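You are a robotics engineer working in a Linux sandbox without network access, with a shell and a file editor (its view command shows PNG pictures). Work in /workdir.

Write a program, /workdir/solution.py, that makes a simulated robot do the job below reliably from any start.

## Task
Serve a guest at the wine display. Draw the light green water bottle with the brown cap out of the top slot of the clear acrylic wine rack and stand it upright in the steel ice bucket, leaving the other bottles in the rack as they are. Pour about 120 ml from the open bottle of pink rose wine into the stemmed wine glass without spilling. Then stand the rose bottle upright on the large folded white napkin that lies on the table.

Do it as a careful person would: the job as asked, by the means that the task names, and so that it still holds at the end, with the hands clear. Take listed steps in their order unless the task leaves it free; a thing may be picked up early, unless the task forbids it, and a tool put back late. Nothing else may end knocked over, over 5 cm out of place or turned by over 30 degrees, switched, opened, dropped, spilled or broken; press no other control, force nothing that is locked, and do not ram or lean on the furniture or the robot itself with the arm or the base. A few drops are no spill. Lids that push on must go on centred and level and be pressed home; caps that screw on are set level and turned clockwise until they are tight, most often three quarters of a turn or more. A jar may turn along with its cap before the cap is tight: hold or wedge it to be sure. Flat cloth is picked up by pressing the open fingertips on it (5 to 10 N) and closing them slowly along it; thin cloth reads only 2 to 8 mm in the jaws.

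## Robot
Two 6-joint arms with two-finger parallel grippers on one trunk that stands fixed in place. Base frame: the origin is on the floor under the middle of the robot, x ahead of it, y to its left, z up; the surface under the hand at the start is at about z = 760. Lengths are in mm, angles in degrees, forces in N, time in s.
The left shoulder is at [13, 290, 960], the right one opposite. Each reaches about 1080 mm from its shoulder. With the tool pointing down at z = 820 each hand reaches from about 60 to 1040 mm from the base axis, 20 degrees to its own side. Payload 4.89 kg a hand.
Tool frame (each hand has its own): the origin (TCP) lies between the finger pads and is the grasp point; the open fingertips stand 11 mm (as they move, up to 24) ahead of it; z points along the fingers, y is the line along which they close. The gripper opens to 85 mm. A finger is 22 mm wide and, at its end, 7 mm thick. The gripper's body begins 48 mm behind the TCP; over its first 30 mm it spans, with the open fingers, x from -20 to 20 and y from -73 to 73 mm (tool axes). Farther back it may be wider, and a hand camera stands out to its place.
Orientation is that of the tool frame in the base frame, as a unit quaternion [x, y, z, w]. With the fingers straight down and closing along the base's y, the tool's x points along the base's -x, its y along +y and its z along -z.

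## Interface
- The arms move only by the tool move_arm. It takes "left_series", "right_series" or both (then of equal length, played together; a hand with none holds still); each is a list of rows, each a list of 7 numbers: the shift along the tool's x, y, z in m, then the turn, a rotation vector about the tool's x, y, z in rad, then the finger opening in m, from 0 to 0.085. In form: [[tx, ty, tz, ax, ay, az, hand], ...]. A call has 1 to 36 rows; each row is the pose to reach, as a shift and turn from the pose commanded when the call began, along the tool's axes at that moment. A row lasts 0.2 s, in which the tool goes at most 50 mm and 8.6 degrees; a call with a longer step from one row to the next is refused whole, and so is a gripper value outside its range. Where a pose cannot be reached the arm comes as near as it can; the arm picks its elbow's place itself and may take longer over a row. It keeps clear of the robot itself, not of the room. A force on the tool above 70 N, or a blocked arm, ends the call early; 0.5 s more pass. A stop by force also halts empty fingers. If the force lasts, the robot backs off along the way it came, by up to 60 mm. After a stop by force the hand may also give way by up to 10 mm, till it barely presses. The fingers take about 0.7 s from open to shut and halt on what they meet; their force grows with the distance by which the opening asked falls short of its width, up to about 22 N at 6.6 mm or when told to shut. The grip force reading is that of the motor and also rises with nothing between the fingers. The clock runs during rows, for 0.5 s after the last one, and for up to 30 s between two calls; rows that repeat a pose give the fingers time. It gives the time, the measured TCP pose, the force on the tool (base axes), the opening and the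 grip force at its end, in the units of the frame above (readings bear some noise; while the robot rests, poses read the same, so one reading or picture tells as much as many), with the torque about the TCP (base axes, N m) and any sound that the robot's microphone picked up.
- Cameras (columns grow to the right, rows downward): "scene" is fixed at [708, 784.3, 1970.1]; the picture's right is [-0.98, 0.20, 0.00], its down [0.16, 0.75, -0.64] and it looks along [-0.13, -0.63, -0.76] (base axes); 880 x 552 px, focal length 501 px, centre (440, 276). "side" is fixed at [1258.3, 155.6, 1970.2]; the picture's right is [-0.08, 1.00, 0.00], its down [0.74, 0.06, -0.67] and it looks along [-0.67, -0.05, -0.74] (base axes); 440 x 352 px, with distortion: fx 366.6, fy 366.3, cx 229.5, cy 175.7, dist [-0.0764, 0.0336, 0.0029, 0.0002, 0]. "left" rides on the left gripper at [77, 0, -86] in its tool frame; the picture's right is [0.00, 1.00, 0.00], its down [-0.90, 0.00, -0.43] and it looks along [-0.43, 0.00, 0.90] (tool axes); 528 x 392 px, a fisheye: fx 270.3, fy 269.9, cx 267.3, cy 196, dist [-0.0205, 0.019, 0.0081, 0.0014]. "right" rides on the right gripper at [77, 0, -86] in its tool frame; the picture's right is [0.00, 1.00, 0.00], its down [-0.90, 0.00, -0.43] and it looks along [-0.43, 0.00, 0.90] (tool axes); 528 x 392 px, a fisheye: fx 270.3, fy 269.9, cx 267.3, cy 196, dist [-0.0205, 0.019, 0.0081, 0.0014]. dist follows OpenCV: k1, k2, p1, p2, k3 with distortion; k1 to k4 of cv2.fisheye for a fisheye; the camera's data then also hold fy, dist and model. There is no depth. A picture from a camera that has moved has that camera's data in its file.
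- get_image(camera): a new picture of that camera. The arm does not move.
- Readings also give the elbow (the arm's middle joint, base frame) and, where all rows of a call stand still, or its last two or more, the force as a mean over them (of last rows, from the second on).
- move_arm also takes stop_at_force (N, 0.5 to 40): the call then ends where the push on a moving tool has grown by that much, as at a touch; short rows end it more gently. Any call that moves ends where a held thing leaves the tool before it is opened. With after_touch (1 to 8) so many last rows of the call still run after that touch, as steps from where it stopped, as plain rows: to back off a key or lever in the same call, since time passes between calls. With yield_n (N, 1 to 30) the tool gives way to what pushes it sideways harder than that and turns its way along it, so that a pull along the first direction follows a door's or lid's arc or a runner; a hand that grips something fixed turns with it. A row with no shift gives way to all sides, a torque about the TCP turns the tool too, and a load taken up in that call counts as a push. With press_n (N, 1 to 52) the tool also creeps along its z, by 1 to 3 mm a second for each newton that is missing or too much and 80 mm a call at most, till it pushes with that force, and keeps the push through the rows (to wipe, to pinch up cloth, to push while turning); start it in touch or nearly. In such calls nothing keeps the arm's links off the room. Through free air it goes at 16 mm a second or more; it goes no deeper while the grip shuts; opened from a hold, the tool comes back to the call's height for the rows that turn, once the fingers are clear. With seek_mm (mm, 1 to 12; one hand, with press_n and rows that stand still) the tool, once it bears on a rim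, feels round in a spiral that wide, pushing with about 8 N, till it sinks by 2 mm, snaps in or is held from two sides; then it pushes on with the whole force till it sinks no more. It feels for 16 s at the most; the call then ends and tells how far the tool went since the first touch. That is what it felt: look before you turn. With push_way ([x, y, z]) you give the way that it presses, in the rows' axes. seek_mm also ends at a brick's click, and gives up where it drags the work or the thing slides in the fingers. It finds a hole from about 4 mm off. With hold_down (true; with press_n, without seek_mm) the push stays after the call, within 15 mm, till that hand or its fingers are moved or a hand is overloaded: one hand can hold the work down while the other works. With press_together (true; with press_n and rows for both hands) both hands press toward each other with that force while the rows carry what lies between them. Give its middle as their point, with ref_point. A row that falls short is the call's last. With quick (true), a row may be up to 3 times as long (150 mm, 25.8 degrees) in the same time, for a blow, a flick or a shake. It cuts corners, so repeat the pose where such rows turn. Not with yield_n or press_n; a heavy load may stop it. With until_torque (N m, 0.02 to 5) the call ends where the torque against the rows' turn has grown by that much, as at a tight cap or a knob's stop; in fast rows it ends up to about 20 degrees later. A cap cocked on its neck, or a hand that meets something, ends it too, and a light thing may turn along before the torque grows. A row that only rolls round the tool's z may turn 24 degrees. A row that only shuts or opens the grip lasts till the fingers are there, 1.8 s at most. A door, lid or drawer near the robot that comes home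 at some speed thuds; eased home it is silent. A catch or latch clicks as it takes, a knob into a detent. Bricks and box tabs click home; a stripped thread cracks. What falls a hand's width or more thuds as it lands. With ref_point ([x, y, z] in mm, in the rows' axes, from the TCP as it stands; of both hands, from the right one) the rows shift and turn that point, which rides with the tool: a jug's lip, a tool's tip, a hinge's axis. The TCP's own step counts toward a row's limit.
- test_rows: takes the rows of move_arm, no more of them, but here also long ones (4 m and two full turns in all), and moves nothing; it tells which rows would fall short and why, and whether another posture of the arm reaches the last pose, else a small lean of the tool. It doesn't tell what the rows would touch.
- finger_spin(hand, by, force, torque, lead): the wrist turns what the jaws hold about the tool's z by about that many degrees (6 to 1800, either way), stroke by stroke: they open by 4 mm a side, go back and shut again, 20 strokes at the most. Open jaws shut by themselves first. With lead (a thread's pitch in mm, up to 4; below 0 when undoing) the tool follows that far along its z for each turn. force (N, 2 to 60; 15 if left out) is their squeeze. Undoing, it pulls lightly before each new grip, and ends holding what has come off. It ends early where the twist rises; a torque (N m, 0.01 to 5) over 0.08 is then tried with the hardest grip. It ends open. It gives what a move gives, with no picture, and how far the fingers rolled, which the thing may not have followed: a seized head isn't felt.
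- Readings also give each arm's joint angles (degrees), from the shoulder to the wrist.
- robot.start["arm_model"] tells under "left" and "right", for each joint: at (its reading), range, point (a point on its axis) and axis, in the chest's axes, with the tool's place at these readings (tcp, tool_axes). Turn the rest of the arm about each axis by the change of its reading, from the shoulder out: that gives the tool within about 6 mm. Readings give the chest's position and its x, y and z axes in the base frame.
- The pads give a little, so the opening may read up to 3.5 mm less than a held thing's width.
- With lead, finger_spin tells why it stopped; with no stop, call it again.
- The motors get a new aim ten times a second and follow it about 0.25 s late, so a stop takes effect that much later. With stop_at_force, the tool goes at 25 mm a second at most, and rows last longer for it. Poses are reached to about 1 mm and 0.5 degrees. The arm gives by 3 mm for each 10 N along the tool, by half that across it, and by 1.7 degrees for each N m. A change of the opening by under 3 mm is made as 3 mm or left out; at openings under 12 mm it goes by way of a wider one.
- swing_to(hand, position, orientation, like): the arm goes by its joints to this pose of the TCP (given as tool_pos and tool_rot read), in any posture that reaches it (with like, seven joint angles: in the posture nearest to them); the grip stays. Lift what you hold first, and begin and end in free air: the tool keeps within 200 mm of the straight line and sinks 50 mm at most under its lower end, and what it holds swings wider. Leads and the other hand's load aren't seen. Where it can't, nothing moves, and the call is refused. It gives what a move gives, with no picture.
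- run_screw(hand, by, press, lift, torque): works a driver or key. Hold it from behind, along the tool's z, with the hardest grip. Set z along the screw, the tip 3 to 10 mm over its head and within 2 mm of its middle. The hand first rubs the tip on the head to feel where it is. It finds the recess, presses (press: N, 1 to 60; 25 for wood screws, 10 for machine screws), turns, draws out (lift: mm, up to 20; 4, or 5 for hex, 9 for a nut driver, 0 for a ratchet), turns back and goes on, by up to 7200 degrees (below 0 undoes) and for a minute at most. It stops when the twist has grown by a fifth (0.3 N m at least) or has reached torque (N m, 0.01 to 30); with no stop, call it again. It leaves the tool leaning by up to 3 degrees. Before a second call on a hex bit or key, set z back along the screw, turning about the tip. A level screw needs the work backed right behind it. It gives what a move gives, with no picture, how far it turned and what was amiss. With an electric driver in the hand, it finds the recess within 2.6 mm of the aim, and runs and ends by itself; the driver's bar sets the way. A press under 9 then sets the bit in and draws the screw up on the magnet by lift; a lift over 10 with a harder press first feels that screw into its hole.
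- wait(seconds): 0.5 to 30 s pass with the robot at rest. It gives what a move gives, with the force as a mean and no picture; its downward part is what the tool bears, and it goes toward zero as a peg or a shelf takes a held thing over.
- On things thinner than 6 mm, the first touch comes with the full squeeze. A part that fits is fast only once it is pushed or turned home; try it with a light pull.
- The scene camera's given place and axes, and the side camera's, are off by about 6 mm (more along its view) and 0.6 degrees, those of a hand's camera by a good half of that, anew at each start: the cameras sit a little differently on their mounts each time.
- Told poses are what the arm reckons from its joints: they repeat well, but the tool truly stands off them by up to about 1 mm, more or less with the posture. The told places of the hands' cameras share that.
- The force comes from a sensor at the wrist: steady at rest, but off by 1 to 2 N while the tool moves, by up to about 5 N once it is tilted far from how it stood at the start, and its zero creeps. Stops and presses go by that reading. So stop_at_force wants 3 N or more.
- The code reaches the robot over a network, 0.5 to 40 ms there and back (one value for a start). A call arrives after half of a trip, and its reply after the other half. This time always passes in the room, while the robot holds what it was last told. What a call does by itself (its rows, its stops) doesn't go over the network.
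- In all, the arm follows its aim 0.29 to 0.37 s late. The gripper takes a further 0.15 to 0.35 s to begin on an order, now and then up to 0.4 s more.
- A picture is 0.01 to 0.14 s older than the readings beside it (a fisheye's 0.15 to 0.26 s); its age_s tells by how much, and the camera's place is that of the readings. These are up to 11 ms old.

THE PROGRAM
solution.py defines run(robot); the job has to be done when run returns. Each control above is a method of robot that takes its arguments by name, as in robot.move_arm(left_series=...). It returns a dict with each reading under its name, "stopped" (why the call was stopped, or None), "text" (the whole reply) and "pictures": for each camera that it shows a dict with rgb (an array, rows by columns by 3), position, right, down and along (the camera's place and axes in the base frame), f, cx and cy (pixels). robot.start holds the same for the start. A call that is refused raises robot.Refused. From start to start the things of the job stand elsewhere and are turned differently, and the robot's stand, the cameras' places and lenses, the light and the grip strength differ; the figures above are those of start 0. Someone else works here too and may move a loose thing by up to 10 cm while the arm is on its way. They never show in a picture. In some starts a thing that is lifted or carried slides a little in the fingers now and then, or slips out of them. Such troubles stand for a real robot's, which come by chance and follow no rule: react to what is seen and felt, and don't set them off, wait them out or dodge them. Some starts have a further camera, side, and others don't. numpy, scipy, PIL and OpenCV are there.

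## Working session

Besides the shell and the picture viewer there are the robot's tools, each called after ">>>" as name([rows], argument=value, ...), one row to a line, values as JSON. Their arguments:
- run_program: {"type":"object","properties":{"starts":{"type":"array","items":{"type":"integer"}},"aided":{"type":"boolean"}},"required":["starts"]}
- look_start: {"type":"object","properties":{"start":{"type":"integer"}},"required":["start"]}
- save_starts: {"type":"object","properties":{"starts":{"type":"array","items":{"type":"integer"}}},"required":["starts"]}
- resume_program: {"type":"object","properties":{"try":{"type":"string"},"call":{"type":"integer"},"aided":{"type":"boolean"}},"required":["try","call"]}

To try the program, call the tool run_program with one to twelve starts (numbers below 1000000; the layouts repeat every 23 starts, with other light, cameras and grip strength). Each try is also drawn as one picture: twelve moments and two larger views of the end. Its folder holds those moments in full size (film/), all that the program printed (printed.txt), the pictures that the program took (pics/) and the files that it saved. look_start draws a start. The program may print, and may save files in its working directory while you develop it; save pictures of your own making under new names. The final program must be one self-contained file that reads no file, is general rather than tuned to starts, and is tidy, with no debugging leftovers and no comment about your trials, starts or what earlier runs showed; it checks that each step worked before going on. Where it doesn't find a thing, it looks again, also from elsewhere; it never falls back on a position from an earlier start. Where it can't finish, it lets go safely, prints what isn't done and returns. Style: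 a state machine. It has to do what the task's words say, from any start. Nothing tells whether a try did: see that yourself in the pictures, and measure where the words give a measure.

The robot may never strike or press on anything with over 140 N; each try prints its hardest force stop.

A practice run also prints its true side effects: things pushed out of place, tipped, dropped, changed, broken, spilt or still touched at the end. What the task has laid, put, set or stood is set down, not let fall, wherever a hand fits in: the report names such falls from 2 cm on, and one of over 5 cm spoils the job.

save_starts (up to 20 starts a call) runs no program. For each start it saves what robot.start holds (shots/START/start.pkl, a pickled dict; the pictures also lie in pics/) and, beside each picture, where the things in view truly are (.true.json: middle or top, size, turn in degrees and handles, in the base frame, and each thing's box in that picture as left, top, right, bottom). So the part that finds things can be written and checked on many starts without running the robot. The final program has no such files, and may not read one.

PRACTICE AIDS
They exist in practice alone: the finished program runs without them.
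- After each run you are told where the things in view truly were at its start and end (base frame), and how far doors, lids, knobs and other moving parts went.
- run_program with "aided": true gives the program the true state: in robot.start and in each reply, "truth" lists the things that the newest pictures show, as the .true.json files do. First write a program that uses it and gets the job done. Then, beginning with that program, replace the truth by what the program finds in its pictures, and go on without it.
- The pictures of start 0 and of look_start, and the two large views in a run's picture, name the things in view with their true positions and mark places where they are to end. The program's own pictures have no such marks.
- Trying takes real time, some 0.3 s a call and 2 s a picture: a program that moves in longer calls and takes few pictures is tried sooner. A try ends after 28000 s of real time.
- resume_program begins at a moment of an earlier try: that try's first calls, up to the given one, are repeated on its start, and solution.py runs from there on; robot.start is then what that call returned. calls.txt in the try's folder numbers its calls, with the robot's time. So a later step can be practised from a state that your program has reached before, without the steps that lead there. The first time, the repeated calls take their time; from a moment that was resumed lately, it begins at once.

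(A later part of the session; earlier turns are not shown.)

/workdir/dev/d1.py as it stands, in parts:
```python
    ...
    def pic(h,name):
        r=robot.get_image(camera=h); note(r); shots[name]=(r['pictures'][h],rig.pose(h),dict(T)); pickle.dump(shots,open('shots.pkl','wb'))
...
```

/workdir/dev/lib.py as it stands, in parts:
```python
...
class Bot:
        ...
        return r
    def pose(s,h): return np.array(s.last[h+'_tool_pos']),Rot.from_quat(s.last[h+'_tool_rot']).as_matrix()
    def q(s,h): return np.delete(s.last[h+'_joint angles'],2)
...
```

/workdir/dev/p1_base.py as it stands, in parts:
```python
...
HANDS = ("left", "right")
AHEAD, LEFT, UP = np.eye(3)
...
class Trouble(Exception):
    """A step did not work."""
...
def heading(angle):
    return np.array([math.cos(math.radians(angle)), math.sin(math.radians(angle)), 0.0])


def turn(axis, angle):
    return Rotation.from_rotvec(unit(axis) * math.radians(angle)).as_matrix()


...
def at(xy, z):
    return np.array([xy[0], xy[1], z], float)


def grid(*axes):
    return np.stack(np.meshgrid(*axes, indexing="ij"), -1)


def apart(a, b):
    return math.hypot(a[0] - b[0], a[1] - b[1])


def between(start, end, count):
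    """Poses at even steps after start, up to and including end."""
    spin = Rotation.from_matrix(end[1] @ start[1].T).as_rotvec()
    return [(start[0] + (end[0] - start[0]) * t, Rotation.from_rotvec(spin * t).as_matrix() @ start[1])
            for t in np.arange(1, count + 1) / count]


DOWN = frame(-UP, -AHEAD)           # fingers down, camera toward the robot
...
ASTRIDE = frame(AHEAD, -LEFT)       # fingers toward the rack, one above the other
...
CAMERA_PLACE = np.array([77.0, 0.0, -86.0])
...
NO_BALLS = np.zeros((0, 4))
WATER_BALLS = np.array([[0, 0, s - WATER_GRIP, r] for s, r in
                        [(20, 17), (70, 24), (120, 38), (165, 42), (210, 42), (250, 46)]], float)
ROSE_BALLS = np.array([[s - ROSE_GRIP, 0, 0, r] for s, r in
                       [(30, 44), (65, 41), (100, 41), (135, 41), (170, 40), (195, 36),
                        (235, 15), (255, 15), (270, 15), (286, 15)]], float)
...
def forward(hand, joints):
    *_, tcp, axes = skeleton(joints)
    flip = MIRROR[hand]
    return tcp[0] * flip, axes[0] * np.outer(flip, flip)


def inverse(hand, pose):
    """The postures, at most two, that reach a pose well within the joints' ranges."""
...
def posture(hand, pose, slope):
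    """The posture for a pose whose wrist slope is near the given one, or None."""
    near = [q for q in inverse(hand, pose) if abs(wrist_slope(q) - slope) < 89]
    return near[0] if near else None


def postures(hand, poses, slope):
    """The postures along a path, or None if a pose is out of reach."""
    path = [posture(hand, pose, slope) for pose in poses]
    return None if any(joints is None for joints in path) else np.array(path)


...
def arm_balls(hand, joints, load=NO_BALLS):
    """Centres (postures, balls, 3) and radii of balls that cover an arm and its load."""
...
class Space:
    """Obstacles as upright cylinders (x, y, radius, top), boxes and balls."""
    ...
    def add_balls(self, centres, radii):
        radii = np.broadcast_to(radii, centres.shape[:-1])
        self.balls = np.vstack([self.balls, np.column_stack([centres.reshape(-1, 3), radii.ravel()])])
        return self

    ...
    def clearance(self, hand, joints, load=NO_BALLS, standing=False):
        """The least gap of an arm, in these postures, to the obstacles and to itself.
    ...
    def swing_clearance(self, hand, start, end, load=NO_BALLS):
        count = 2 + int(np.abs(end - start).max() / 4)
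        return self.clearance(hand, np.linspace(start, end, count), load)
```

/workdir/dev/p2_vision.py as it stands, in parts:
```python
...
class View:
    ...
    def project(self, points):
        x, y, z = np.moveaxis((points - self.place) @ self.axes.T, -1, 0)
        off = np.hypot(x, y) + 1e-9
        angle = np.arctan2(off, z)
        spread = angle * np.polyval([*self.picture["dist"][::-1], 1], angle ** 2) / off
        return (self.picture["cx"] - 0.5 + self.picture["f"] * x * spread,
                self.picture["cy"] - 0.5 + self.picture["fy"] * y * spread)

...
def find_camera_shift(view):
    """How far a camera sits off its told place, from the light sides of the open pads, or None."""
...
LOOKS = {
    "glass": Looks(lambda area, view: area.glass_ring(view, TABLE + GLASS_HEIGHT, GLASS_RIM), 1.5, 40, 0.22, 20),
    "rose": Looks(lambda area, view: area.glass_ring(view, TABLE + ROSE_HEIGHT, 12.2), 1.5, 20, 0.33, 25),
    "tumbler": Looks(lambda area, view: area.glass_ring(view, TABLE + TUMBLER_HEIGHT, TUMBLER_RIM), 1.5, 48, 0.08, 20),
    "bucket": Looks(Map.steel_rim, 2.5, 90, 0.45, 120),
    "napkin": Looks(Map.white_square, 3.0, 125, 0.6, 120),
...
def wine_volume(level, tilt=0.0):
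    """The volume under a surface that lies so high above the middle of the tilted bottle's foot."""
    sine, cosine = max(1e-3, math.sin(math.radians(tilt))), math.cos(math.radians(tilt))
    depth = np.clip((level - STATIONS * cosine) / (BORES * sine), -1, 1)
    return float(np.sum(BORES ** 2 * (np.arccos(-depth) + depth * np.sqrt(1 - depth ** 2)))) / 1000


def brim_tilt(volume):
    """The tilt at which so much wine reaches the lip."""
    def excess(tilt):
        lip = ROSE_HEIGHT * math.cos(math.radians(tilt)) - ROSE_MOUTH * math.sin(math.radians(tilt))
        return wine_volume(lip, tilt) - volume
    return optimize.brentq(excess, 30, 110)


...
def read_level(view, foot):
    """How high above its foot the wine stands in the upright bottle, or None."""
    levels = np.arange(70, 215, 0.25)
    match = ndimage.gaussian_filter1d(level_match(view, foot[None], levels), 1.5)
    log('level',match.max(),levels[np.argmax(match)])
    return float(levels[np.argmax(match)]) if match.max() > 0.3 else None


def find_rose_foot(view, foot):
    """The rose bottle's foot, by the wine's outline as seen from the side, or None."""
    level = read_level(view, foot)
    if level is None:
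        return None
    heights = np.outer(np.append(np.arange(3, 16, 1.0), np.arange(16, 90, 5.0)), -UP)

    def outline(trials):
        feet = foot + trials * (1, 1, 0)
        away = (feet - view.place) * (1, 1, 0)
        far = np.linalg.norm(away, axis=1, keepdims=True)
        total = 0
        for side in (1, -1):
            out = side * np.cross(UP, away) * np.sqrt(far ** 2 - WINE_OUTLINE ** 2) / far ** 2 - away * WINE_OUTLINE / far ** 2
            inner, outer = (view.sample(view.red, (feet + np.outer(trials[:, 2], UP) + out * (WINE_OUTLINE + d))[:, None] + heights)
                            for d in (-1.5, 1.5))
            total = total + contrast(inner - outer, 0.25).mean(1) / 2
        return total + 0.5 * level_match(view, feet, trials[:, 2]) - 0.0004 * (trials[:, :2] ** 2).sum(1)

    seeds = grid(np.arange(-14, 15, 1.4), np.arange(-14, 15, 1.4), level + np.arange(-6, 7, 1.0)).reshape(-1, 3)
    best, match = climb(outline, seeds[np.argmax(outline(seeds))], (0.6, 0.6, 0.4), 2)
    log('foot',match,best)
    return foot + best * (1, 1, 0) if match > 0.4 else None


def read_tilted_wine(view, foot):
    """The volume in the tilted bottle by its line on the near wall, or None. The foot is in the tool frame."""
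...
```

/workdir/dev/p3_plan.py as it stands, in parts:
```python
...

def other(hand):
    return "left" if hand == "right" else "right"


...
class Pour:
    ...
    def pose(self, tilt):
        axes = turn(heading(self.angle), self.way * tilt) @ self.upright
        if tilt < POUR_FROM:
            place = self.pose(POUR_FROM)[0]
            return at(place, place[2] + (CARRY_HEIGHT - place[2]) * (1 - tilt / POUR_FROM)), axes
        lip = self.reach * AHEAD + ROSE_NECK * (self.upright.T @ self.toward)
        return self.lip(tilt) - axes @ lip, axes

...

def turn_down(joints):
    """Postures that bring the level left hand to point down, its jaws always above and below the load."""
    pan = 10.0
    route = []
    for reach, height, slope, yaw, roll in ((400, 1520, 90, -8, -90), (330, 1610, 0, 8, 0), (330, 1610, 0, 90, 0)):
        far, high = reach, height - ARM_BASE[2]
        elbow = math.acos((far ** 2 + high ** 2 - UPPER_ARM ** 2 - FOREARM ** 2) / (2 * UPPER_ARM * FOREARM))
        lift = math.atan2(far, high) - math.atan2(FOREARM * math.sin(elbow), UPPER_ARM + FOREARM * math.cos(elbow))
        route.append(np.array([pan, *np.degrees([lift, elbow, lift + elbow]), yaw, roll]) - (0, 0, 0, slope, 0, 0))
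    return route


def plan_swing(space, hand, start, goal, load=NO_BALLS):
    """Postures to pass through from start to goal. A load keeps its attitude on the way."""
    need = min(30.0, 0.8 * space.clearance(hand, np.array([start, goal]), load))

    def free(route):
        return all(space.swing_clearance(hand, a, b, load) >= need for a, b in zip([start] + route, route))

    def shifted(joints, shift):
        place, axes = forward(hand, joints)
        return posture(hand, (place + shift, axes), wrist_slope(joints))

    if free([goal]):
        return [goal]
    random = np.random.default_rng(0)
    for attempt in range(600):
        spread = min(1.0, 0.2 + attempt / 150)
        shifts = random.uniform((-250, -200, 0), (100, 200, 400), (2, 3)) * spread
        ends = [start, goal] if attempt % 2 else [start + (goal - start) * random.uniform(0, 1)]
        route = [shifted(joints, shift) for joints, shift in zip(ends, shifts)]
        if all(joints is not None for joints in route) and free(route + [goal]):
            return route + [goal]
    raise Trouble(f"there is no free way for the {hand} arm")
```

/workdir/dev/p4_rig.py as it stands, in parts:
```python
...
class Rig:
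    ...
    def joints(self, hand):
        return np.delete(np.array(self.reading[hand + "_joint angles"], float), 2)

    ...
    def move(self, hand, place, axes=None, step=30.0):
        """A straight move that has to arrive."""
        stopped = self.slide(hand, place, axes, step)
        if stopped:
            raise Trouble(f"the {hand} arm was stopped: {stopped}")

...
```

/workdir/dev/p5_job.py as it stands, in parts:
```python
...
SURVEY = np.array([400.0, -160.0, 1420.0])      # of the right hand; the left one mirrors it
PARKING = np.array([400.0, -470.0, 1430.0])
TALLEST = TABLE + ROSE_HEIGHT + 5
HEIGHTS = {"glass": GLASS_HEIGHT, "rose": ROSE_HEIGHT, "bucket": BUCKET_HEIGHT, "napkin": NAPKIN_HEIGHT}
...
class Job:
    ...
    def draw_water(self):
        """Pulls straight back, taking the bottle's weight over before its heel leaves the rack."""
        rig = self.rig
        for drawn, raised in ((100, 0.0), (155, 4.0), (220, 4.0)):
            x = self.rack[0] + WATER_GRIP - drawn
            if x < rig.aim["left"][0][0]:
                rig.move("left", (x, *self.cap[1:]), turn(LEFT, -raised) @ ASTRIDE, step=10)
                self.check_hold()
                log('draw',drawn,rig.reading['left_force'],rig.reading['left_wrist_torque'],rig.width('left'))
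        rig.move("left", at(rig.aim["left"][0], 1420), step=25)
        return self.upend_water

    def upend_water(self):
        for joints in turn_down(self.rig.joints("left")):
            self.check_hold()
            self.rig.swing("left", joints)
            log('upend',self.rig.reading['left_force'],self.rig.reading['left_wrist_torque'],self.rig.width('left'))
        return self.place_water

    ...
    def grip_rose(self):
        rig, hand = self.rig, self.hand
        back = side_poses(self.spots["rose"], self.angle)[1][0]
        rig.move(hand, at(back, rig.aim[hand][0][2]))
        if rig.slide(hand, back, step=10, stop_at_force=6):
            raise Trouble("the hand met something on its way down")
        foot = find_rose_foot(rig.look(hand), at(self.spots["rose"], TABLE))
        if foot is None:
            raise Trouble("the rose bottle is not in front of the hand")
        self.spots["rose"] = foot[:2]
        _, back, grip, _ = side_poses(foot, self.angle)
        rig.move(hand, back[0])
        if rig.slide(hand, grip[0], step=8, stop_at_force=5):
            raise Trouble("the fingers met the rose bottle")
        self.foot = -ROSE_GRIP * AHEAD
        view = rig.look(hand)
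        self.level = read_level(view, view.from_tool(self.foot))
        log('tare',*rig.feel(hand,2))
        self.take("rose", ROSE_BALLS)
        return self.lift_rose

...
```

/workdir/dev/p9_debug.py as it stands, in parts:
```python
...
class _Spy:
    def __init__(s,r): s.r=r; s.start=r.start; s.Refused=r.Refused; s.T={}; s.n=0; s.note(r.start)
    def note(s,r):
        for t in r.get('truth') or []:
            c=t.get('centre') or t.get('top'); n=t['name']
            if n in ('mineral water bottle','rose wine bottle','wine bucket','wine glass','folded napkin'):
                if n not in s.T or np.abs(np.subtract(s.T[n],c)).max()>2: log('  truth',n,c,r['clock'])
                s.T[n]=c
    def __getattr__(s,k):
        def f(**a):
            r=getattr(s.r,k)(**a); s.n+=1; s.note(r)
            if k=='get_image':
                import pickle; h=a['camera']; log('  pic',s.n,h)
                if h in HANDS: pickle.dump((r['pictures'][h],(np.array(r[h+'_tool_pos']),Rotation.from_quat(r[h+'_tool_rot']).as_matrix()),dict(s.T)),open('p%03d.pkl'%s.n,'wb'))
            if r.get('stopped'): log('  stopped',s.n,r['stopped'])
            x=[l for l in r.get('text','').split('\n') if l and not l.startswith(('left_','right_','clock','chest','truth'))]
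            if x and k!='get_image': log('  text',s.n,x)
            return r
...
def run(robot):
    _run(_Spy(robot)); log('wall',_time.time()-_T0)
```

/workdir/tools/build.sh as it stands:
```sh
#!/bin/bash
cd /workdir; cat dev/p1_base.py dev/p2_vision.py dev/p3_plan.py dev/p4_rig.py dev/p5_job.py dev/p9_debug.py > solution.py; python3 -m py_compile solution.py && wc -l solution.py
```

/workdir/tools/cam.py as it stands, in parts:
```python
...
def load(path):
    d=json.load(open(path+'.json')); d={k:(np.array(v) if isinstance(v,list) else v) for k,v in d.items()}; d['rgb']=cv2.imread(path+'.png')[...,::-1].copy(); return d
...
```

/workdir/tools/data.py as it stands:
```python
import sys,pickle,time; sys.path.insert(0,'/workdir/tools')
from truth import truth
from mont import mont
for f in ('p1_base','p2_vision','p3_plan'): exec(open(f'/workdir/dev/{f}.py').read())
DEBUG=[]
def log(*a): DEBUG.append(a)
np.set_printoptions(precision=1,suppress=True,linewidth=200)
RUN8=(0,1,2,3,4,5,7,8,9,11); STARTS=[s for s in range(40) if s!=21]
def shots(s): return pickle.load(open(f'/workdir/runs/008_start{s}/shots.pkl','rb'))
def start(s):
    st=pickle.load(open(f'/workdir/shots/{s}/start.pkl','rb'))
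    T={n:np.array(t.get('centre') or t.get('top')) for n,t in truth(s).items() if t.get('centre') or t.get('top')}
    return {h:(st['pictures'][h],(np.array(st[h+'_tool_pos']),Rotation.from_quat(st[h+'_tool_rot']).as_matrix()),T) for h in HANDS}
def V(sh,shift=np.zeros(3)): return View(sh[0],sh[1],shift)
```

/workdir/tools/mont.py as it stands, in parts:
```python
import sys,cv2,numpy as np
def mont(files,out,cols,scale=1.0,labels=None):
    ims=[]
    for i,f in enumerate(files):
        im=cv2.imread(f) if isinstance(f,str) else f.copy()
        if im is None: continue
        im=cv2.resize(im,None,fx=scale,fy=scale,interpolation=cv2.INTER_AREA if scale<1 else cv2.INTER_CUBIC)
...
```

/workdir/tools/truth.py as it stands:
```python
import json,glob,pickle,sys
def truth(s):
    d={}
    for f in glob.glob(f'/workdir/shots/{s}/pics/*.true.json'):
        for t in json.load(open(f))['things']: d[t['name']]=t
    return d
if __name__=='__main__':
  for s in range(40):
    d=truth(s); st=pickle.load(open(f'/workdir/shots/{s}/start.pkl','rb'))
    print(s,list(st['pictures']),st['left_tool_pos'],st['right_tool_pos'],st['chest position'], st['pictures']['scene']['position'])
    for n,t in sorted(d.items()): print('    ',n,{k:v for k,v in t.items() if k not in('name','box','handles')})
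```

```bash
cd /workdir && python3 - <<'EOF'
s=open('dev/p2_vision.py').read()
s=s.replace('''    level = read_level(view, foot)
    if level is None:
        return None
    heights = np.outer(np.append(np.arange(3, 16, 1.0), np.arange(16, 90, 5.0)), -UP)
''','''    heights = np.outer(np.append(np.arange(2, 16, 1.0), np.arange(16, 90, 6.0)), -UP)
''')
s=s.replace("- 0.0004 * (trials[:, :2] ** 2).sum(1)","- 0.0015 * (trials[:, :2] ** 2).sum(1)")
s=s.replace("seeds = grid(np.arange(-14, 15, 1.4), np.arange(-14, 15, 1.4), level + np.arange(-6, 7, 1.0)).reshape(-1, 3)","seeds = grid(np.arange(-9, 10, 1.5), np.arange(-9, 10, 1.5), np.arange(100, 212, 1.0)).reshape(-1, 3)")
s=s.replace("if match > 0.4 else None\n\n\ndef read_tilted","if match > 0.33 else None\n\n\ndef read_tilted")
open('dev/p2_vision.py','w').write(s)
EOF
python3 - <<'EOF'
exec(open('/workdir/tools/data.py').read())
for s in RUN8:
    d=shots(s)
    if 'rose_c' not in d: continue
    cs=find_camera_shift(V(d['survey_right'])); T=at(d['rose_c'][2]['rose wine bottle'],760); o=[]
    for off in ([2,-2,0],[-4,4,0],[15,15,0],[-15,15,0]):
        v=V(d['rose_c'],cs); f=find_rose_foot(v,T+off); o+=[f is not None and (v.pose[1].T@(f-T))[1:],'%.2f'%DEBUG[-1][1],DEBUG[-1][2][2].round(1),'|']
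    print(s,*o,read_level(V(d['rose_d'],cs),T),round(DEBUG[-1][1],2))
S=Space(); 
for cx,cy in ((653,47),(653,-203),(753,-53),(703,-203)):
    S=Space(); S.boxes+=[((cx-14,cy-200,0),(2000,cy+200,1335)),((cx-8,cy+195,0),(2000,2000,1620)),((185,-700,0),(2000,700,1061))]
    S.add_balls(*arm_balls('right',posture('right',(np.array([400,-470,1430.]),DOWN),0)))
    q=posture('left',(np.array([cx+36-220,cy,1420.]),turn(LEFT,-4)@ASTRIDE),90); print(q)
    for g in turn_down(q):
        zs=[forward('left',x)[1][2] for x in np.linspace(q,g,20)]
        print('  ',g,forward('left',g)[0],round(S.swing_clearance('left',q,g,WATER_BALLS)),np.abs(np.array(zs)[:,0]).max().round(2)); q=g
EOF
```

```text
0 [-0.8 -0.2] 0.65 177.3 | [-1.3  1.4] 0.64 176.9 | [ 3.7 19.8] 0.42 172.7 | False 0.20 175.3 | 178.0 0.76
1 [-0.2 -2. ] 0.61 186.0 | [-0.   0.4] 0.55 185.6 | False 0.25 149.7 | [-5.7 19.5] 0.46 182.6 | 185.0 0.5
3 [ 0.1 -0.7] 0.82 194.0 | [0.1 0.9] 0.78 194.0 | [20.3  3.2] 0.38 193.6 | [-4.8 19.6] 0.60 192.9 | 195.25 0.62
4 [1.6 0.4] 0.49 151.5 | [1.3 0.6] 0.41 151.4 | [ 3.9 17. ] 0.44 143.9 | False 0.21 151.6 | 151.0 0.63
5 [ 1.  -0.3] 0.93 197.4 | [0.9 2.6] 0.92 197.3 | [15.8 -0.1] 0.39 197.4 | [-3.5 19.5] 0.67 196.7 | 198.25 0.88
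7 [-1.3 -2.5] 0.81 171.5 | [-1.6 -0.4] 0.72 170.9 | False 0.19 190.6 | [ 5.1 22.6] 0.57 164.7 | 171.25 0.58
8 [ 0. -1.] 0.92 176.0 | [0.4 1.4] 0.89 175.5 | False 0.26 175.5 | [ 5.6 19. ] 0.63 172.0 | 176.0 0.65
9 [ 1.  -0.8] 0.62 160.9 | [0.8 0.4] 0.56 160.3 | [ 5.7 20.1] 0.53 151.9 | False 0.13 165.0 | 161.0 0.7
11 [ 0.8 -1.7] 0.60 184.7 | [ 1.1 -1.7] 0.58 184.7 | [  4.6 -18.8] 0.52 187.1 | False 0.18 156.1 | 185.75 0.55
[  46.7    0.3   72.2  -11.6 -136.5  -94.2]
   [ 10.    4.4  65.3 -20.3  -8.  -90. ] [ 422.2  -23.3 1420. ] 54 0.05
   [10.   1.2 53.7 55.   8.   0. ] [ 418.6  -22.6 1576.3] 81 0.0
   [10.   1.2 53.7 55.  90.   0. ] [ 460.2  213.4 1368. ] 47 0.0
NoneTraceback (most recent call last):
  File "<stdin>", line 15, in <module>
    delta = np.subtract(stop, start, dtype=type(dt))
TypeError: unsupported operand type(s) for -: 'float' and 'NoneType'
```

```bash
cd /workdir && python3 - <<'EOF'
s=open('dev/p5_job.py').read()
s=s.replace('''        rig.move("left", at(rig.aim["left"][0], 1420), step=25)
''','''        rig.move("left", rig.aim["left"][0] + 50 * UP, step=15)
        rig.move("left", *ASIDE, step=20)
''')
s=s.replace("PARKING = np.array([400.0, -470.0, 1430.0])","PARKING = np.array([390.0, -490.0, 1430.0])\nASIDE = np.array([420.0, -70.0, 1420.0]), turn(UP, -45) @ ASTRIDE     # the drawn bottle, above and off the rack")
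s=s.replace('''        if foot is None:
            raise Trouble("the rose bottle is not in front''','''        if foot is None or apart(foot, self.spots["rose"]) > 7.5:
            raise Trouble("the rose bottle is not in front''')
s=s.replace('turn_down(self.rig.joints("left"))','TURN_DOWN')
open('dev/p5_job.py','w').write(s)
s=open('dev/p3_plan.py').read()
i=s.index('def turn_down'); j=s.index('def plan_swing')
s=s[:i]+s[j:]
s=s.replace('''

def other(hand):''','''
# Postures that bring the level left hand to point down, its jaws always above and below the load.
TURN_DOWN = np.array([[8, 4, 66, -20, -8, -90], [8, 0, 55, 55, 8, 0], [8, 0, 55, 55, 90, 0]], float)


def other(hand):''')
open('dev/p3_plan.py','w').write(s)
EOF
tools/build.sh
python3 - <<'EOF'
exec(open('/workdir/tools/data.py').read())
ASIDE = np.array([420.0, -70.0, 1420.0]), turn(UP, -45) @ ASTRIDE
for cx,cy in ((653,47),(653,-203),(753,-53),(703,-203),(753,-203),(653,97)):
    S=Space(); S.boxes+=[((cx-14,cy-200,0),(2000,cy+200,1150)),((cx+90,cy-200,0),(2000,cy+200,1335)),((cx-8,cy+195,0),(2000,2000,1620)),((185,-700,0),(2000,700,1061))]
    S.add_balls(*arm_balls('right',posture('right',(np.array([390,-490,1430.]),DOWN),0)))
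    a=(np.array([cx+36-220,cy,1252.]),turn(LEFT,-4)@ASTRIDE)
    path=postures('left',[a]+between(a,ASIDE,10),90); print(cx,cy,path[0],[round(S.clearance('left',p,WATER_BALLS)) for p in path]); q=path[-1]
    for g in TURN_DOWN:
        print('  ',forward('left',g)[0],round(S.swing_clearance('left',q,g,WATER_BALLS)),end=''); q=g
    print()
EOF
```

```text
1245 solution.py
653 47 [  46.7   -1.7   99.1   13.2 -136.5  -94.2] [15, 20, 27, 35, 44, 55, 69, 81, 81, 81, 81]
   [ 435.5  -10.1 1418. ] 81   [ 425.    -8.6 1576.2] 81   [ 458.4  228.7 1367.8] 47
653 -203 [  63.    31.8   56.3    6.9 -152.7  -97.8] [15, 20, 27, 35, 44, 55, 69, 81, 81, 81, 81]
   [ 435.5  -10.1 1418. ] 81   [ 425.    -8.6 1576.2] 81   [ 458.4  228.7 1367.8] 47
753 -53 [  46.2   17.2   77.4   10.4 -136.1  -94.2] [15, 30, 47, 65, 81, 81, 81, 81, 81, 81, 81]
   [ 435.5  -10.1 1418. ] 81   [ 425.    -8.6 1576.2] 81   [ 458.4  228.7 1367.8] 47
703 -203 [  59.    34.6   51.8    4.2 -148.8  -96.6] [15, 25, 37, 50, 64, 80, 80, 81, 81, 81, 81]
   [ 435.5  -10.1 1418. ] 81   [ 425.    -8.6 1576.2] 81   [ 458.4  228.7 1367.8] 47
753 -203 [  55.4   38.1   46.     1.1 -145.2  -95.8] [15, 30, 47, 65, 78, 79, 80, 81, 81, 81, 81]
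   [ 435.5  -10.1 1418. ] 81   [ 425.    -8.6 1576.2] 81   [ 458.4  228.7 1367.8] 47
653 97 [  41.    -8.1  104.9   12.  -130.8  -93.5] [15, 20, 27, 35, 44, 55, 69, 81, 81, 81, 81]
   [ 435.5  -10.1 1418. ] 81   [ 425.    -8.6 1576.2] 81   [ 458.4  228.7 1367.8] 47
```

>>> run_program(starts=[0,2,4,5,6,11], aided=true)

```text
start 0: the program crashed; ended at 2 s after 3 calls; force stops 0; side effects: none; picture: runs/010_start0/film.png
truly, at the start (base frame, mm): mineral water bottle middle [846.0, -3.0, 1203.0], turned 90.0 degrees; wine bucket top [404.0, 431.0, 764.0], turned 124.0 degrees; rose wine bottle middle [287.0, 174.0, 908.0], turned -5.0 degrees; wine glass middle [527.0, -45.0, 862.0], turned 146.0 degrees; folded napkin middle [340.0, -276.0, 763.0], turned 82.0 degrees
truly, at the end (base frame, mm): mineral water bottle middle [846.0, -3.0, 1203.0], turned 90.0 degrees; wine bucket top [404.0, 431.0, 764.0], turned 124.0 degrees; rose wine bottle middle [287.0, 174.0, 908.0], turned -5.0 degrees; wine glass middle [527.0, -45.0, 862.0], turned 146.0 degrees; folded napkin middle [340.0, -276.0, 763.0], turned 82.0 degrees; screw cap middle [712.0, -3.0, 1202.0], turned 90.0 degrees; screw cap middle [703.0, 73.0, 1127.0], turned 90.0 degrees
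Traceback (most recent call last):
  File "solution.py", line 1245, in run
    _run(_Spy(robot)); log('wall',_time.time()-_T0)
    ~~~~^^^^^^^^^^^^^
  File "solution.py", line 1216, in run
    Job(robot).run()
    ~~~~~~~~~~~~~~^^
  File "solution.py", line 778, in run
    state = state()
  File "solution.py", line 869, in survey
    view = rig.look(hand)
  File "solution.py", line 662, in look
    picture = self.robot.get_image(camera=hand)["pictures"][hand]
              ~~~~~~~~~~~~~~~~~~~~^^^^^^^^^^^^^
  File "solution.py", line 1238, in f
    if h in HANDS: pickle.dump((r['pictures'][h],(np.array(r[h+'_tool_pos']),Rotation.from_quat(r[h+'_tool_rot']).as_matrix()),dict(s.T)),open('p%03d.pkl'%s.n,'wb'))
                                                           ~^^^^^^^^^^^^^^^
KeyError: 'left_tool_pos'

start 2: the program crashed; ended at 2 s after 3 calls; force stops 0; side effects: none; picture: runs/010_start2/film.png
truly, at the start (base frame, mm): mineral water bottle middle [796.0, -3.0, 1203.0], turned 90.0 degrees; wine bucket top [433.0, 176.0, 764.0], turned 81.0 degrees; rose wine bottle middle [227.0, 72.0, 908.0], turned 90.0 degrees; wine glass middle [512.0, -57.0, 862.0], turned -25.0 degrees; folded napkin middle [322.0, -143.0, 763.0], turned -28.0 degrees; screw cap middle [662.0, -3.0, 1202.0], turned 90.0 degrees
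truly, at the end (base frame, mm): mineral water bottle middle [796.0, -3.0, 1203.0], turned 90.0 degrees; wine bucket top [433.0, 176.0, 764.0], turned 81.0 degrees; rose wine bottle middle [227.0, 72.0, 908.0], turned 90.0 degrees; wine glass middle [512.0, -57.0, 862.0], turned -25.0 degrees; folded napkin middle [322.0, -143.0, 763.0], turned -28.0 degrees; screw cap middle [662.0, -3.0, 1202.0], turned 90.0 degrees; screw cap middle [653.0, 73.0, 1127.0], turned 90.0 degrees; bottle opener middle [750.0, 325.0, 1247.0], turned -15.0 degrees
Traceback (most recent call last):
  File "solution.py", line 1245, in run
    _run(_Spy(robot)); log('wall',_time.time()-_T0)
    ~~~~^^^^^^^^^^^^^
  File "solution.py", line 1216, in run
    Job(robot).run()
    ~~~~~~~~~~~~~~^^
  File "solution.py", line 778, in run
    state = state()
  File "solution.py", line 869, in survey
    view = rig.look(hand)
  File "solution.py", line 662, in look
    picture = self.robot.get_image(camera=hand)["pictures"][hand]
              ~~~~~~~~~~~~~~~~~~~~^^^^^^^^^^^^^
  File "solution.py", line 1238, in f
    if h in HANDS: pickle.dump((r['pictures'][h],(np.array(r[h+'_tool_pos']),Rotation.from_quat(r[h+'_tool_rot']).as_matrix()),dict(s.T)),open('p%03d.pkl'%s.n,'wb'))
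                                                           ~^^^^^^^^^^^^^^^
KeyError: 'left_tool_pos'

start 4: the program crashed; ended at 3 s after 3 calls; force stops 0; side effects: none; picture: runs/010_start4/film.png
truly, at the start (base frame, mm): mineral water bottle middle [846.0, -53.0, 1203.0], turned 90.0 degrees; wine bucket top [430.0, 239.0, 764.0], turned 25.0 degrees; rose wine bottle middle [483.0, 42.0, 908.0], turned 54.0 degrees; wine glass middle [624.0, -104.0, 862.0], turned 153.0 degrees; folded napkin middle [355.0, -189.0, 763.0], turned -155.0 degrees; screw cap middle [712.0, -53.0, 1202.0], turned 90.0 degrees; foil capsule middle [719.0, -129.0, 979.0], turned 90.0 degrees; foil capsule middle [734.0, -53.0, 1051.0], turned 90.0 degrees; screw cap middle [703.0, 24.0, 1127.0], turned 90.0 degrees; cocktail napkin middle [901.0, -131.0, 1321.0], its own corners [[848.0, -81.0, 1319.0], [847.0, -83.0, 1320.0], [848.0, -84.0, 1320.0], [850.0, -82.0, 1321.0]], 26% lying open; marble board middle [901.0, -73.0, 1312.0], turned -88.0 degrees
truly, at the end (base frame, mm): mineral water bottle middle [846.0, -53.0, 1203.0], turned 90.0 degrees; wine bucket top [430.0, 239.0, 764.0], turned 25.0 degrees; rose wine bottle middle [483.0, 42.0, 908.0], turned 54.0 degrees; wine glass middle [624.0, -104.0, 862.0], turned 153.0 degrees; folded napkin middle [355.0, -189.0, 763.0], turned -155.0 degrees; screw cap middle [712.0, -53.0, 1202.0], turned 90.0 degrees; bottle opener middle [800.0, 275.0, 1247.0], turned -15.0 degrees; screw cap middle [703.0, 24.0, 1127.0], turned 90.0 degrees
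Traceback (most recent call last):
  File "solution.py", line 1245, in run
    _run(_Spy(robot)); log('wall',_time.time()-_T0)
    ~~~~^^^^^^^^^^^^^
  File "solution.py", line 1216, in run
    Job(robot).run()
    ~~~~~~~~~~~~~~^^
  File "solution.py", line 778, in run
    state = state()
  File "solution.py", line 869, in survey
    view = rig.look(hand)
  File "solution.py", line 662, in look
    picture = self.robot.get_image(camera=hand)["pictures"][hand]
              ~~~~~~~~~~~~~~~~~~~~^^^^^^^^^^^^^
  File "solution.py", line 1238, in f
    if h in HANDS: pickle.dump((r['pictures'][h],(np.array(r[h+'_tool_pos']),Rotation.from_quat(r[h+'_tool_rot']).as_matrix()),dict(s.T)),open('p%03d.pkl'%s.n,'wb'))
                                                           ~^^^^^^^^^^^^^^^
KeyError: 'left_tool_pos'

start 5: the program crashed; ended at 3 s after 3 calls; force stops 0; side effects: none; picture: runs/010_start5/film.png
truly, at the start (base frame, mm): mineral water bottle middle [846.0, -103.0, 1203.0], turned 90.0 degrees; wine bucket top [327.0, 293.0, 764.0], turned -28.0 degrees; rose wine bottle middle [361.0, -121.0, 908.0], turned -111.0 degrees; wine glass middle [658.0, 8.0, 862.0], turned -177.0 degrees; folded napkin middle [371.0, -325.0, 763.0], turned -16.0 degrees; bottle opener middle [800.0, 225.0, 1247.0], turned -15.0 degrees; wooden block sign middle [780.0, 430.0, 1265.0], turned -86.0 degrees; bottle stopper middle [780.0, 385.0, 1073.0], turned -80.0 degrees; bottle stopper middle [785.0, 265.0, 1009.0], turned -102.0 degrees; ice bucket handle middle [298.0, 241.0, 927.0], turned to 93.0 degrees (shut 93.0, open -93.0); screw cap middle [703.0, -27.0, 1127.0], turned 90.0 degrees; ice bucket middle [327.0, 293.0, 855.0], turned -28.0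 degrees; screw cap middle [712.0, -103.0, 1202.0], turned 90.0 degrees; whisky bottle middle [780.0, 385.0, 943.0], turned -80.0 degrees; stemless wine glass middle [790.0, 620.0, 1289.0], turned -80.0 degrees
truly, at the end (base frame, mm): mineral water bottle middle [846.0, -103.0, 1203.0], turned 90.0 degrees; wine bucket top [327.0, 293.0, 764.0], turned -28.0 degrees; rose wine bottle middle [361.0, -121.0, 908.0], turned -111.0 degrees; wine glass middle [658.0, 8.0, 862.0], turned -177.0 degrees; folded napkin middle [371.0, -325.0, 763.0], turned -16.0 degrees; screw cap middle [712.0, -103.0, 1202.0], turned 90.0 degrees; bottle opener middle [800.0, 225.0, 1247.0], turned -15.0 degrees; screw cap middle [703.0, -27.0, 1127.0], turned 90.0 degrees
truly, parts that move: ice bucket handle turns from 93 (shut) to -93 (open) degrees: 93 at the start, 93 to 93 on the way, 93 at the end
Traceback (most recent call last):
  File "solution.py", line 1245, in run
    _run(_Spy(robot)); log('wall',_time.time()-_T0)
    ~~~~^^^^^^^^^^^^^
  File "solution.py", line 1216, in run
    Job(robot).run()
    ~~~~~~~~~~~~~~^^
  File "solution.py", line 778, in run
    state = state()
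  File "solution.py", line 869, in survey
    view = rig.look(hand)
  File "solution.py", line 662, in look
    picture = self.robot.get_image(camera=hand)["pictures"][hand]
              ~~~~~~~~~~~~~~~~~~~~^^^^^^^^^^^^^
  File "solution.py", line 1238, in f
    if h in HANDS: pickle.dump((r['pictures'][h],(np.array(r[h+'_tool_pos']),Rotation.from_quat(r[h+'_tool_rot']).as_matrix()),dict(s.T)),open('p%03d.pkl'%s.n,'wb'))
                                                           ~^^^^^^^^^^^^^^^
KeyError: 'left_tool_pos'

start 6: the program crashed; ended at 3 s after 3 calls; force stops 0; side effects: none; picture: runs/010_start6/film.png
truly, at the start (base frame, mm): mineral water bottle middle [896.0, -53.0, 1203.0], turned 90.0 degrees; wine bucket top [426.0, 37.0, 764.0], turned 169.0 degrees; rose wine bottle middle [606.0, 3.0, 908.0], turned 33.0 degrees; wine glass middle [601.0, -134.0, 862.0], turned 2.0 degrees; folded napkin middle [387.0, -232.0, 763.0], turned 30.0 degrees; bottle opener middle [850.0, 275.0, 1247.0], turned -15.0 degrees; ice bucket handle middle [438.0, 95.0, 927.0], turned to 93.0 degrees (shut 93.0, open -93.0); screw cap middle [753.0, 23.0, 1127.0], turned 90.0 degrees; wooden block sign middle [830.0, 480.0, 1265.0], turned -86.0 degrees; bottle stopper middle [830.0, 435.0, 1073.0], turned -80.0 degrees; bottle stopper middle [835.0, 315.0, 1009.0], turned -102.0 degrees; screw cap middle [762.0, -53.0, 1202.0], turned 90.0 degrees
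truly, at the end (base frame, mm): mineral water bottle middle [896.0, -53.0, 1203.0], turned 90.0 degrees; wine bucket top [426.0, 37.0, 764.0], turned 169.0 degrees; rose wine bottle middle [606.0, 3.0, 908.0], turned 33.0 degrees; wine glass middle [601.0, -134.0, 862.0], turned 2.0 degrees; folded napkin middle [387.0, -232.0, 763.0], turned 30.0 degrees; screw cap middle [762.0, -53.0, 1202.0], turned 90.0 degrees
truly, parts that move: ice bucket handle turns from 93 (shut) to -93 (open) degrees: 93 at the start, 93 to 93 on the way, 93 at the end
Traceback (most recent call last):
  File "solution.py", line 1245, in run
    _run(_Spy(robot)); log('wall',_time.time()-_T0)
    ~~~~^^^^^^^^^^^^^
  File "solution.py", line 1216, in run
    Job(robot).run()
    ~~~~~~~~~~~~~~^^
  File "solution.py", line 778, in run
    state = state()
  File "solution.py", line 869, in survey
    view = rig.look(hand)
  File "solution.py", line 662, in look
    picture = self.robot.get_image(camera=hand)["pictures"][hand]
              ~~~~~~~~~~~~~~~~~~~~^^^^^^^^^^^^^
  File "solution.py", line 1238, in f
    if h in HANDS: pickle.dump((r['pictures'][h],(np.array(r[h+'_tool_pos']),Rotation.from_quat(r[h+'_tool_rot']).as_matrix()),dict(s.T)),open('p%03d.pkl'%s.n,'wb'))
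                                                           ~^^^^^^^^^^^^^^^
KeyError: 'left_tool_pos'

start 11: the program crashed; ended at 3 s after 3 calls; force stops 0; side effects: none; picture: runs/010_start11/film.png
truly, at the start (base frame, mm): mineral water bottle middle [846.0, -203.0, 1203.0], turned 90.0 degrees; wine bucket top [328.0, 260.0, 764.0], turned 77.0 degrees; rose wine bottle middle [312.0, -128.0, 908.0], turned -62.0 degrees; wine glass middle [648.0, -174.0, 862.0], turned -7.0 degrees; folded napkin middle [388.0, -470.0, 763.0], turned -62.0 degrees; wooden block sign middle [780.0, 330.0, 1265.0], turned -86.0 degrees; bottle stopper middle [780.0, 285.0, 1073.0], turned -80.0 degrees; bottle opener middle [800.0, 125.0, 1247.0], turned -15.0 degrees; ice bucket handle middle [385.0, 245.0, 927.0], turned to 93.0 degrees (shut 93.0, open -93.0); bottle stopper middle [785.0, 165.0, 1009.0], turned -102.0 degrees; stemless wine glass middle [790.0, 520.0, 1289.0], turned -80.0 degrees; whisky bottle middle [780.0, 285.0, 943.0], turned -80.0 degrees; ice bucket middle [328.0, 260.0, 855.0], turned 77.0 degrees
truly, at the end (base frame, mm): mineral water bottle middle [846.0, -203.0, 1203.0], turned 90.0 degrees; wine bucket top [328.0, 260.0, 764.0], turned 77.0 degrees; rose wine bottle middle [312.0, -128.0, 908.0], turned -62.0 degrees; wine glass middle [648.0, -174.0, 862.0], turned -7.0 degrees; folded napkin middle [388.0, -470.0, 763.0], turned -62.0 degrees; screw cap middle [712.0, -203.0, 1202.0], turned 90.0 degrees; screw cap middle [703.0, -127.0, 1127.0], turned 90.0 degrees; bottle opener middle [800.0, 125.0, 1247.0], turned -15.0 degrees; wooden block sign middle [780.0, 330.0, 1265.0], turned -86.0 degrees
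truly, parts that move: ice bucket handle turns from 93 (shut) to -93 (open) degrees: 93 at the start, 93 to 93 on the way, 93 at the end
Traceback (most recent call last):
  File "solution.py", line 1245, in run
    _run(_Spy(robot)); log('wall',_time.time()-_T0)
    ~~~~^^^^^^^^^^^^^
  File "solution.py", line 1216, in run
    Job(robot).run()
    ~~~~~~~~~~~~~~^^
  File "solution.py", line 778, in run
    state = state()
  File "solution.py", line 869, in survey
    view = rig.look(hand)
  File "solution.py", line 662, in look
    picture = self.robot.get_image(camera=hand)["pictures"][hand]
              ~~~~~~~~~~~~~~~~~~~~^^^^^^^^^^^^^
  File "solution.py", line 1238, in f
    if h in HANDS: pickle.dump((r['pictures'][h],(np.array(r[h+'_tool_pos']),Rotation.from_quat(r[h+'_tool_rot']).as_matrix()),dict(s.T)),open('p%03d.pkl'%s.n,'wb'))
                                                           ~^^^^^^^^^^^^^^^
KeyError: 'left_tool_pos'
```

```bash
cd /workdir && python3 - <<'EOF'
s=open('dev/p9_debug.py').read()
s=s.replace("s.n=0; s.note(r.start)","s.n=0; s.last=r.start; s.note(r.start)").replace("log('  truth',n,c,r['clock'])","log('  truth',n,c,s.last['clock'])")
s=s.replace("s.n+=1; s.note(r)","s.n+=1; s.last=r if 'left_tool_pos' in r else s.last; s.note(r)").replace("r[h+'_tool_pos']","s.last[h+'_tool_pos']").replace("r[h+'_tool_rot']","s.last[h+'_tool_rot']")
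open('dev/p9_debug.py','w').write(s)
EOF
cat > tools/mock.py <<'EOF'
"""Kinematic mock with stubbed vision. usage: mock.py [-v] [events] starts..."""
import sys,pickle,time; sys.path.insert(0,'/workdir/tools')
from truth import truth
for f in ('p1_base','p2_vision','p3_plan','p4_rig','p5_job'): exec(compile(open(f'/workdir/dev/{f}.py').read(),f,'exec'))
np.set_printoptions(precision=1,suppress=True,linewidth=200)
VERB='-v' in sys.argv; EV=[a[2:] for a in sys.argv if a.startswith('--')]
def log(*a):
    if a[0]=='STATE': M.state=a[1]; M.event()
    if VERB and a[0] in('STATE','choose','pour plan','napkin plan','POURED') : print('   ',*a)
class Mock:
    class Refused(Exception): pass
    def __init__(s,n):
        s.start=pickle.load(open(f'/workdir/shots/{n%23}/start.pkl','rb')); s.L=dict(s.start); d=truth(n%23); s.rng=np.random.default_rng(n)
        s.P={k:np.array((d[x].get('centre') or d[x].get('top'))[:2],float) for k,x in dict(water='mineral water bottle',rose='rose wine bottle',bucket='wine bucket',glass='wine glass',napkin='folded napkin').items()}
        s.P['tumbler']=s.P['water']+(-266,-407); s.tip=at(s.P['water']-(141.5,0),1202)
        s.Q={h:np.delete(s.L[h+'_joint angles'],2) for h in HANDS}; s.held=None; s.hand=None; s.vol=s.rng.uniform(510,705); s.v0=s.vol; s.t=0; s.least=(999,); s.ev=list(EV); s.W={h:85 for h in HANDS}; s.calls=0; s.pics=0; s.inb=False
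    def event(s):
        for e in list(s.ev):
            what,name,state=e.split(':')
            if state==s.state:
                s.ev.remove(e)
                if what=='move':
                    R=dict(rose=38,bucket=86,glass=41,napkin=100,tumbler=40)
                    while True:
                        p=s.P[name]+heading(s.rng.uniform(0,360))[:2]*s.rng.uniform(40,100)
                        if all(apart(p,s.P[k])>R[name]+R[k]+8 for k in R if k!=name and k!=s.held) and p[0]-R[name]>s.tip[0]-480 and p[0]+R[name]<s.tip[0]+10: break
                    s.P[name]=p
                if what=='slip': s.W[s.hand]=0; s.held=None
    def out(s,stopped=None):
        s.calls+=1; s.t+=.5
        for h,q in s.Q.items():
            p,R=forward(h,q); s.L[h+'_tool_pos']=p.tolist(); s.L[h+'_tool_rot']=Rotation.from_matrix(R).as_quat().tolist(); s.L[h+'_joint angles']=np.insert(q,2,0).tolist(); s.L[h+'_gripper_width']=s.W[h]
        s.L['clock']=s.t; s.L['stopped']=stopped; return dict(s.L)
    def check(s,h):
        S=Space(); x,y=s.tip[:2]; S.boxes+=[((x-12,y-200,0),(2000,y+200,1150)),((x+90,y-200,0),(2000,y+200,1335)),((x-8,y+195,0),(2000,2000,1620))]; S.cylinders+=[(x-143,y-815,66,1360),(*s.P['tumbler'],40,852)]
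        if s.state not in('place_water','check_water') : S.cylinders+=[(*s.P['bucket'],86,950)]+[(*s.P['bucket'],22,1047)]*s.inb
        if s.state!='pour': S.cylinders+=[(*s.P['glass'],41,965)]
        if s.held!='rose' and s.state not in('grip_rose','check_rose','recover','place_rose'): S.cylinders+=[(*s.P['rose'],38,985),(*s.P['rose'],15,1057)]
        load=lambda k:{'water':WATER_BALLS,'rose':ROSE_BALLS}.get(s.held,NO_BALLS) if k==s.hand else NO_BALLS
        S.add_balls(*arm_balls(other(h),s.Q[other(h)],load(other(h))))
        st=s.state in('grip_water','draw_water','place_water','grip_rose','lift_rose','place_rose')
        s.least=min(s.least,(round(S.clearance(h,s.Q[h],load(h),st)),s.state,h))
    def move_arm(s,**k):
        for h in HANDS:
            if h+'_series' in k:
                p0,R0=forward(h,s.Q[h]); last=(p0,R0)
                for r in k[h+'_series']:
                    p=p0+R0@r[:3]*1000; R=R0@Rotation.from_rotvec(r[3:6]).as_matrix(); sol=inverse(h,(p,R))
                    assert np.linalg.norm(p-last[0])<50 and Rotation.from_matrix(R@last[1].T).magnitude()<math.radians(8.6),('long row',s.state); last=(p,R)
                    if not sol: print('NO IK',s.state,p); return s.out()
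                    q=min(sol,key=lambda q:abs(q-s.Q[h]).sum())
                    if abs(q-s.Q[h]).max()>25: print('JUMP',s.state,s.Q[h],q)
                    s.Q[h]=q; s.t+=.2; s.check(h)
                    if r[6]==0 and s.W[h]==85:
                        s.hand=h; s.held='water' if np.linalg.norm(p-s.tip)<45 else 'rose' if apart(p,s.P['rose'])<6 else None; s.W[h]={'water':32,'rose':75.6,None:0}[s.held]
                    if r[6]>0.08 and s.W[h]<85:
                        if s.held=='rose': s.P['rose']=p[:2]; s.z=p[2]
                        if s.held=='water': s.inb=apart(p,s.P['bucket'])<25 and p[2]<1015
                        s.held=None; s.W[h]=85
                    if s.hand==h and s.held and 'stop_at_force' in k and p[2]<{'water':1011,'rose':892}[s.held]: return s.out('touch')
                    if s.hand==h and s.held=='rose': s.flow(.2)
        if s.held=='rose': s.flow(.5)
        return s.out()
    def flow(s,dt):
        tilt=math.degrees(math.acos(min(1,forward(s.hand,s.Q[s.hand])[1][2,0]))); s.vol-=dt*5.5*max(0,tilt-brim_tilt(s.vol)-1.0)**1.5
    def swing_to(s,hand,position,orientation,like):
        for q in np.linspace(s.Q[hand],np.delete(like,2),8): s.Q[hand]=q; s.check(hand)
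        s.t+=1.5; return s.out()
    def wait(s,seconds):
        if s.held=='rose': s.flow(seconds)
        s.t+=seconds-.5; return s.out()
    def get_image(s,camera):
        s.pics+=1; p,R=forward(camera,s.Q[camera]); pic=dict(s.start['pictures'][camera]); pic['rgb']=pic['rgb'][:8,:8]; pic['position']=p+R@CAMERA_PLACE
        pic['right'],pic['down'],pic['along']=np.array([[0,1,0],[-0.9016,0,-0.4325],[-0.4325,0,0.9016]])@R.T
        return {'pictures':{camera:pic}}
def sees(v,name):
    c,r=v.project(at(M.P[name],760+HEIGHTS.get(name,92))); return 10<c<518 and 10<r<350 and not (name=='glass' and M.P[name][0]>630 and v.place[2]>1490)
def find_camera_shift(v): return np.zeros(3)
def find_anywhere(name,views): return M.P[name]+M.rng.normal(0,2,2) if sum(sees(v,name) for v in views)>1 else None
def find_near(name,v,spot): return M.P[name]+M.rng.normal(0,1,2) if sees(v,name) and apart(spot,M.P[name])<LOOKS[name].reach else None
def spot_cap(v): return M.tip+(10,2,0)
def fit_cap(views,guess,steps=0,axis=AHEAD): return M.tip if axis[0] else guess
def find_rose_foot(v,foot): return at(M.P['rose'],760) if apart(foot,M.P['rose'])<10 else None
def read_level(v,foot): return optimize.brentq(lambda l: wine_volume(l)-M.vol,0,296)
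def read_tilted_wine(v,foot): return M.vol+M.rng.normal(0,2.5)
def shows_wine(v,g): return M.v0-M.vol>20
for n in [int(a) for a in sys.argv[1:] if a[0]!='-']:
    if n%23==21: continue
    M=Mock(n); t=time.time(); import io,contextlib; buf=io.StringIO()
    with contextlib.redirect_stdout(sys.stdout if VERB else buf): run(M)
    print(n,'ok' if M.inb and apart(M.P['rose'],M.P['napkin'])<30 and abs(M.v0-M.vol-120)<12 else 'FAIL',round(M.v0-M.vol),M.hand,M.least,'t',round(M.t),'calls',M.calls,'pics',M.pics,'cpu',round(time.time()-t),[l for l in buf.getvalue().split('\n') if l and not l.startswith(('Poured','The guest'))])
EOF
tools/build.sh; python3 tools/mock.py -v 0; python3 tools/mock.py $(seq 1 22)
```

```text
1245 solution.py
    STATE survey 0.0
    STATE find_water 4.0
    STATE grip_water 26.599999999999987
    STATE draw_water 30.49999999999998
    STATE upend_water 40.60000000000006
    STATE place_water 60.60000000000006
    STATE check_water 73.90000000000018
    STATE survey 76.5000000000002Traceback (most recent call last):
  File "/workdir/tools/mock.py", line 90, in <module>
    with contextlib.redirect_stdout(sys.stdout if VERB else buf): run(M)
                                                                  ~~~^^^
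  File "p5_job", line 475, in run
  File "p5_job", line 37, in run
    if s.state!='pour': S.cylinders+=[(*s.P['glass'],41,965)]
                    ^^^^^^^
  File "p5_job", line 126, in survey
  File "p5_job", line 67, in go
    for q in np.linspace(s.Q[hand],np.delete(like,2),8): s.Q[hand]=q; s.check(hand)
    ^^^^^^^^^^^^^^^^^^^^^^^^^^^^^^^^^^^^^^^^^^^^^^^^^^^^^^^^^^^^^^^^^^^
  File "p4_rig", line 118, in travel
  File "p4_rig", line 88, in swing
    if n%23==21: continue
    
    M=Mock(n); t=time.time(); import io,contextlib; buf=io.StringIO()
    ^^^^^^^^^^^^^^^^^^^^^^^^^^^^^^^^^^^^^^^^^^^^^^^^^^^^^^^^^^^^^^^^^
    with contextlib.redirect_stdout(sys.stdout if VERB else buf): run(M)
    ^^^^^^^^^^^^^^^^^^^^^^^^^^^^^^^^^^^^^^^^^^^^^^^^^^^^^^^^^^^^^^^^^^^^
  File "/workdir/tools/mock.py", line 67, in swing_to
    for q in np.linspace(s.Q[hand],np.delete(like,2),8): s.Q[hand]=q; s.check(hand)
                                                                      ~~~~~~~^^^^^^
  File "/workdir/tools/mock.py", line 36, in check
    if s.state not in('place_water','check_water') : S.cylinders+=[(*s.P['bucket'],86,950)]+[(*s.P['bucket'],22,1047)]*s.inb
                                                                                            ~~~~~~~~~~~~~~~~~~~~~~~~~~^~~~~~
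TypeError: can't multiply sequence by non-int of type 'numpy.bool'
Traceback (most recent call last):
  File "/workdir/tools/mock.py", line 90, in <module>
    with contextlib.redirect_stdout(sys.stdout if VERB else buf): run(M)
                                                                  ~~~^^^
  File "p5_job", line 475, in run
  File "p5_job", line 37, in run
    if s.state!='pour': S.cylinders+=[(*s.P['glass'],41,965)]
                    ^^^^^^^
  File "p5_job", line 126, in survey
  File "p5_job", line 67, in go
    for q in np.linspace(s.Q[hand],np.delete(like,2),8): s.Q[hand]=q; s.check(hand)
    ^^^^^^^^^^^^^^^^^^^^^^^^^^^^^^^^^^^^^^^^^^^^^^^^^^^^^^^^^^^^^^^^^^^
  File "p4_rig", line 118, in travel
  File "p4_rig", line 88, in swing
    if n%23==21: continue
    
  File "/workdir/tools/mock.py", line 67, in swing_to
    for q in np.linspace(s.Q[hand],np.delete(like,2),8): s.Q[hand]=q; s.check(hand)
                                                                      ~~~~~~~^^^^^^
  File "/workdir/tools/mock.py", line 36, in check
    if s.state not in('place_water','check_water') : S.cylinders+=[(*s.P['bucket'],86,950)]+[(*s.P['bucket'],22,1047)]*s.inb
                                                                                            ~~~~~~~~~~~~~~~~~~~~~~~~~~^~~~~~
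TypeError: can't multiply sequence by non-int of type 'numpy.bool'
```

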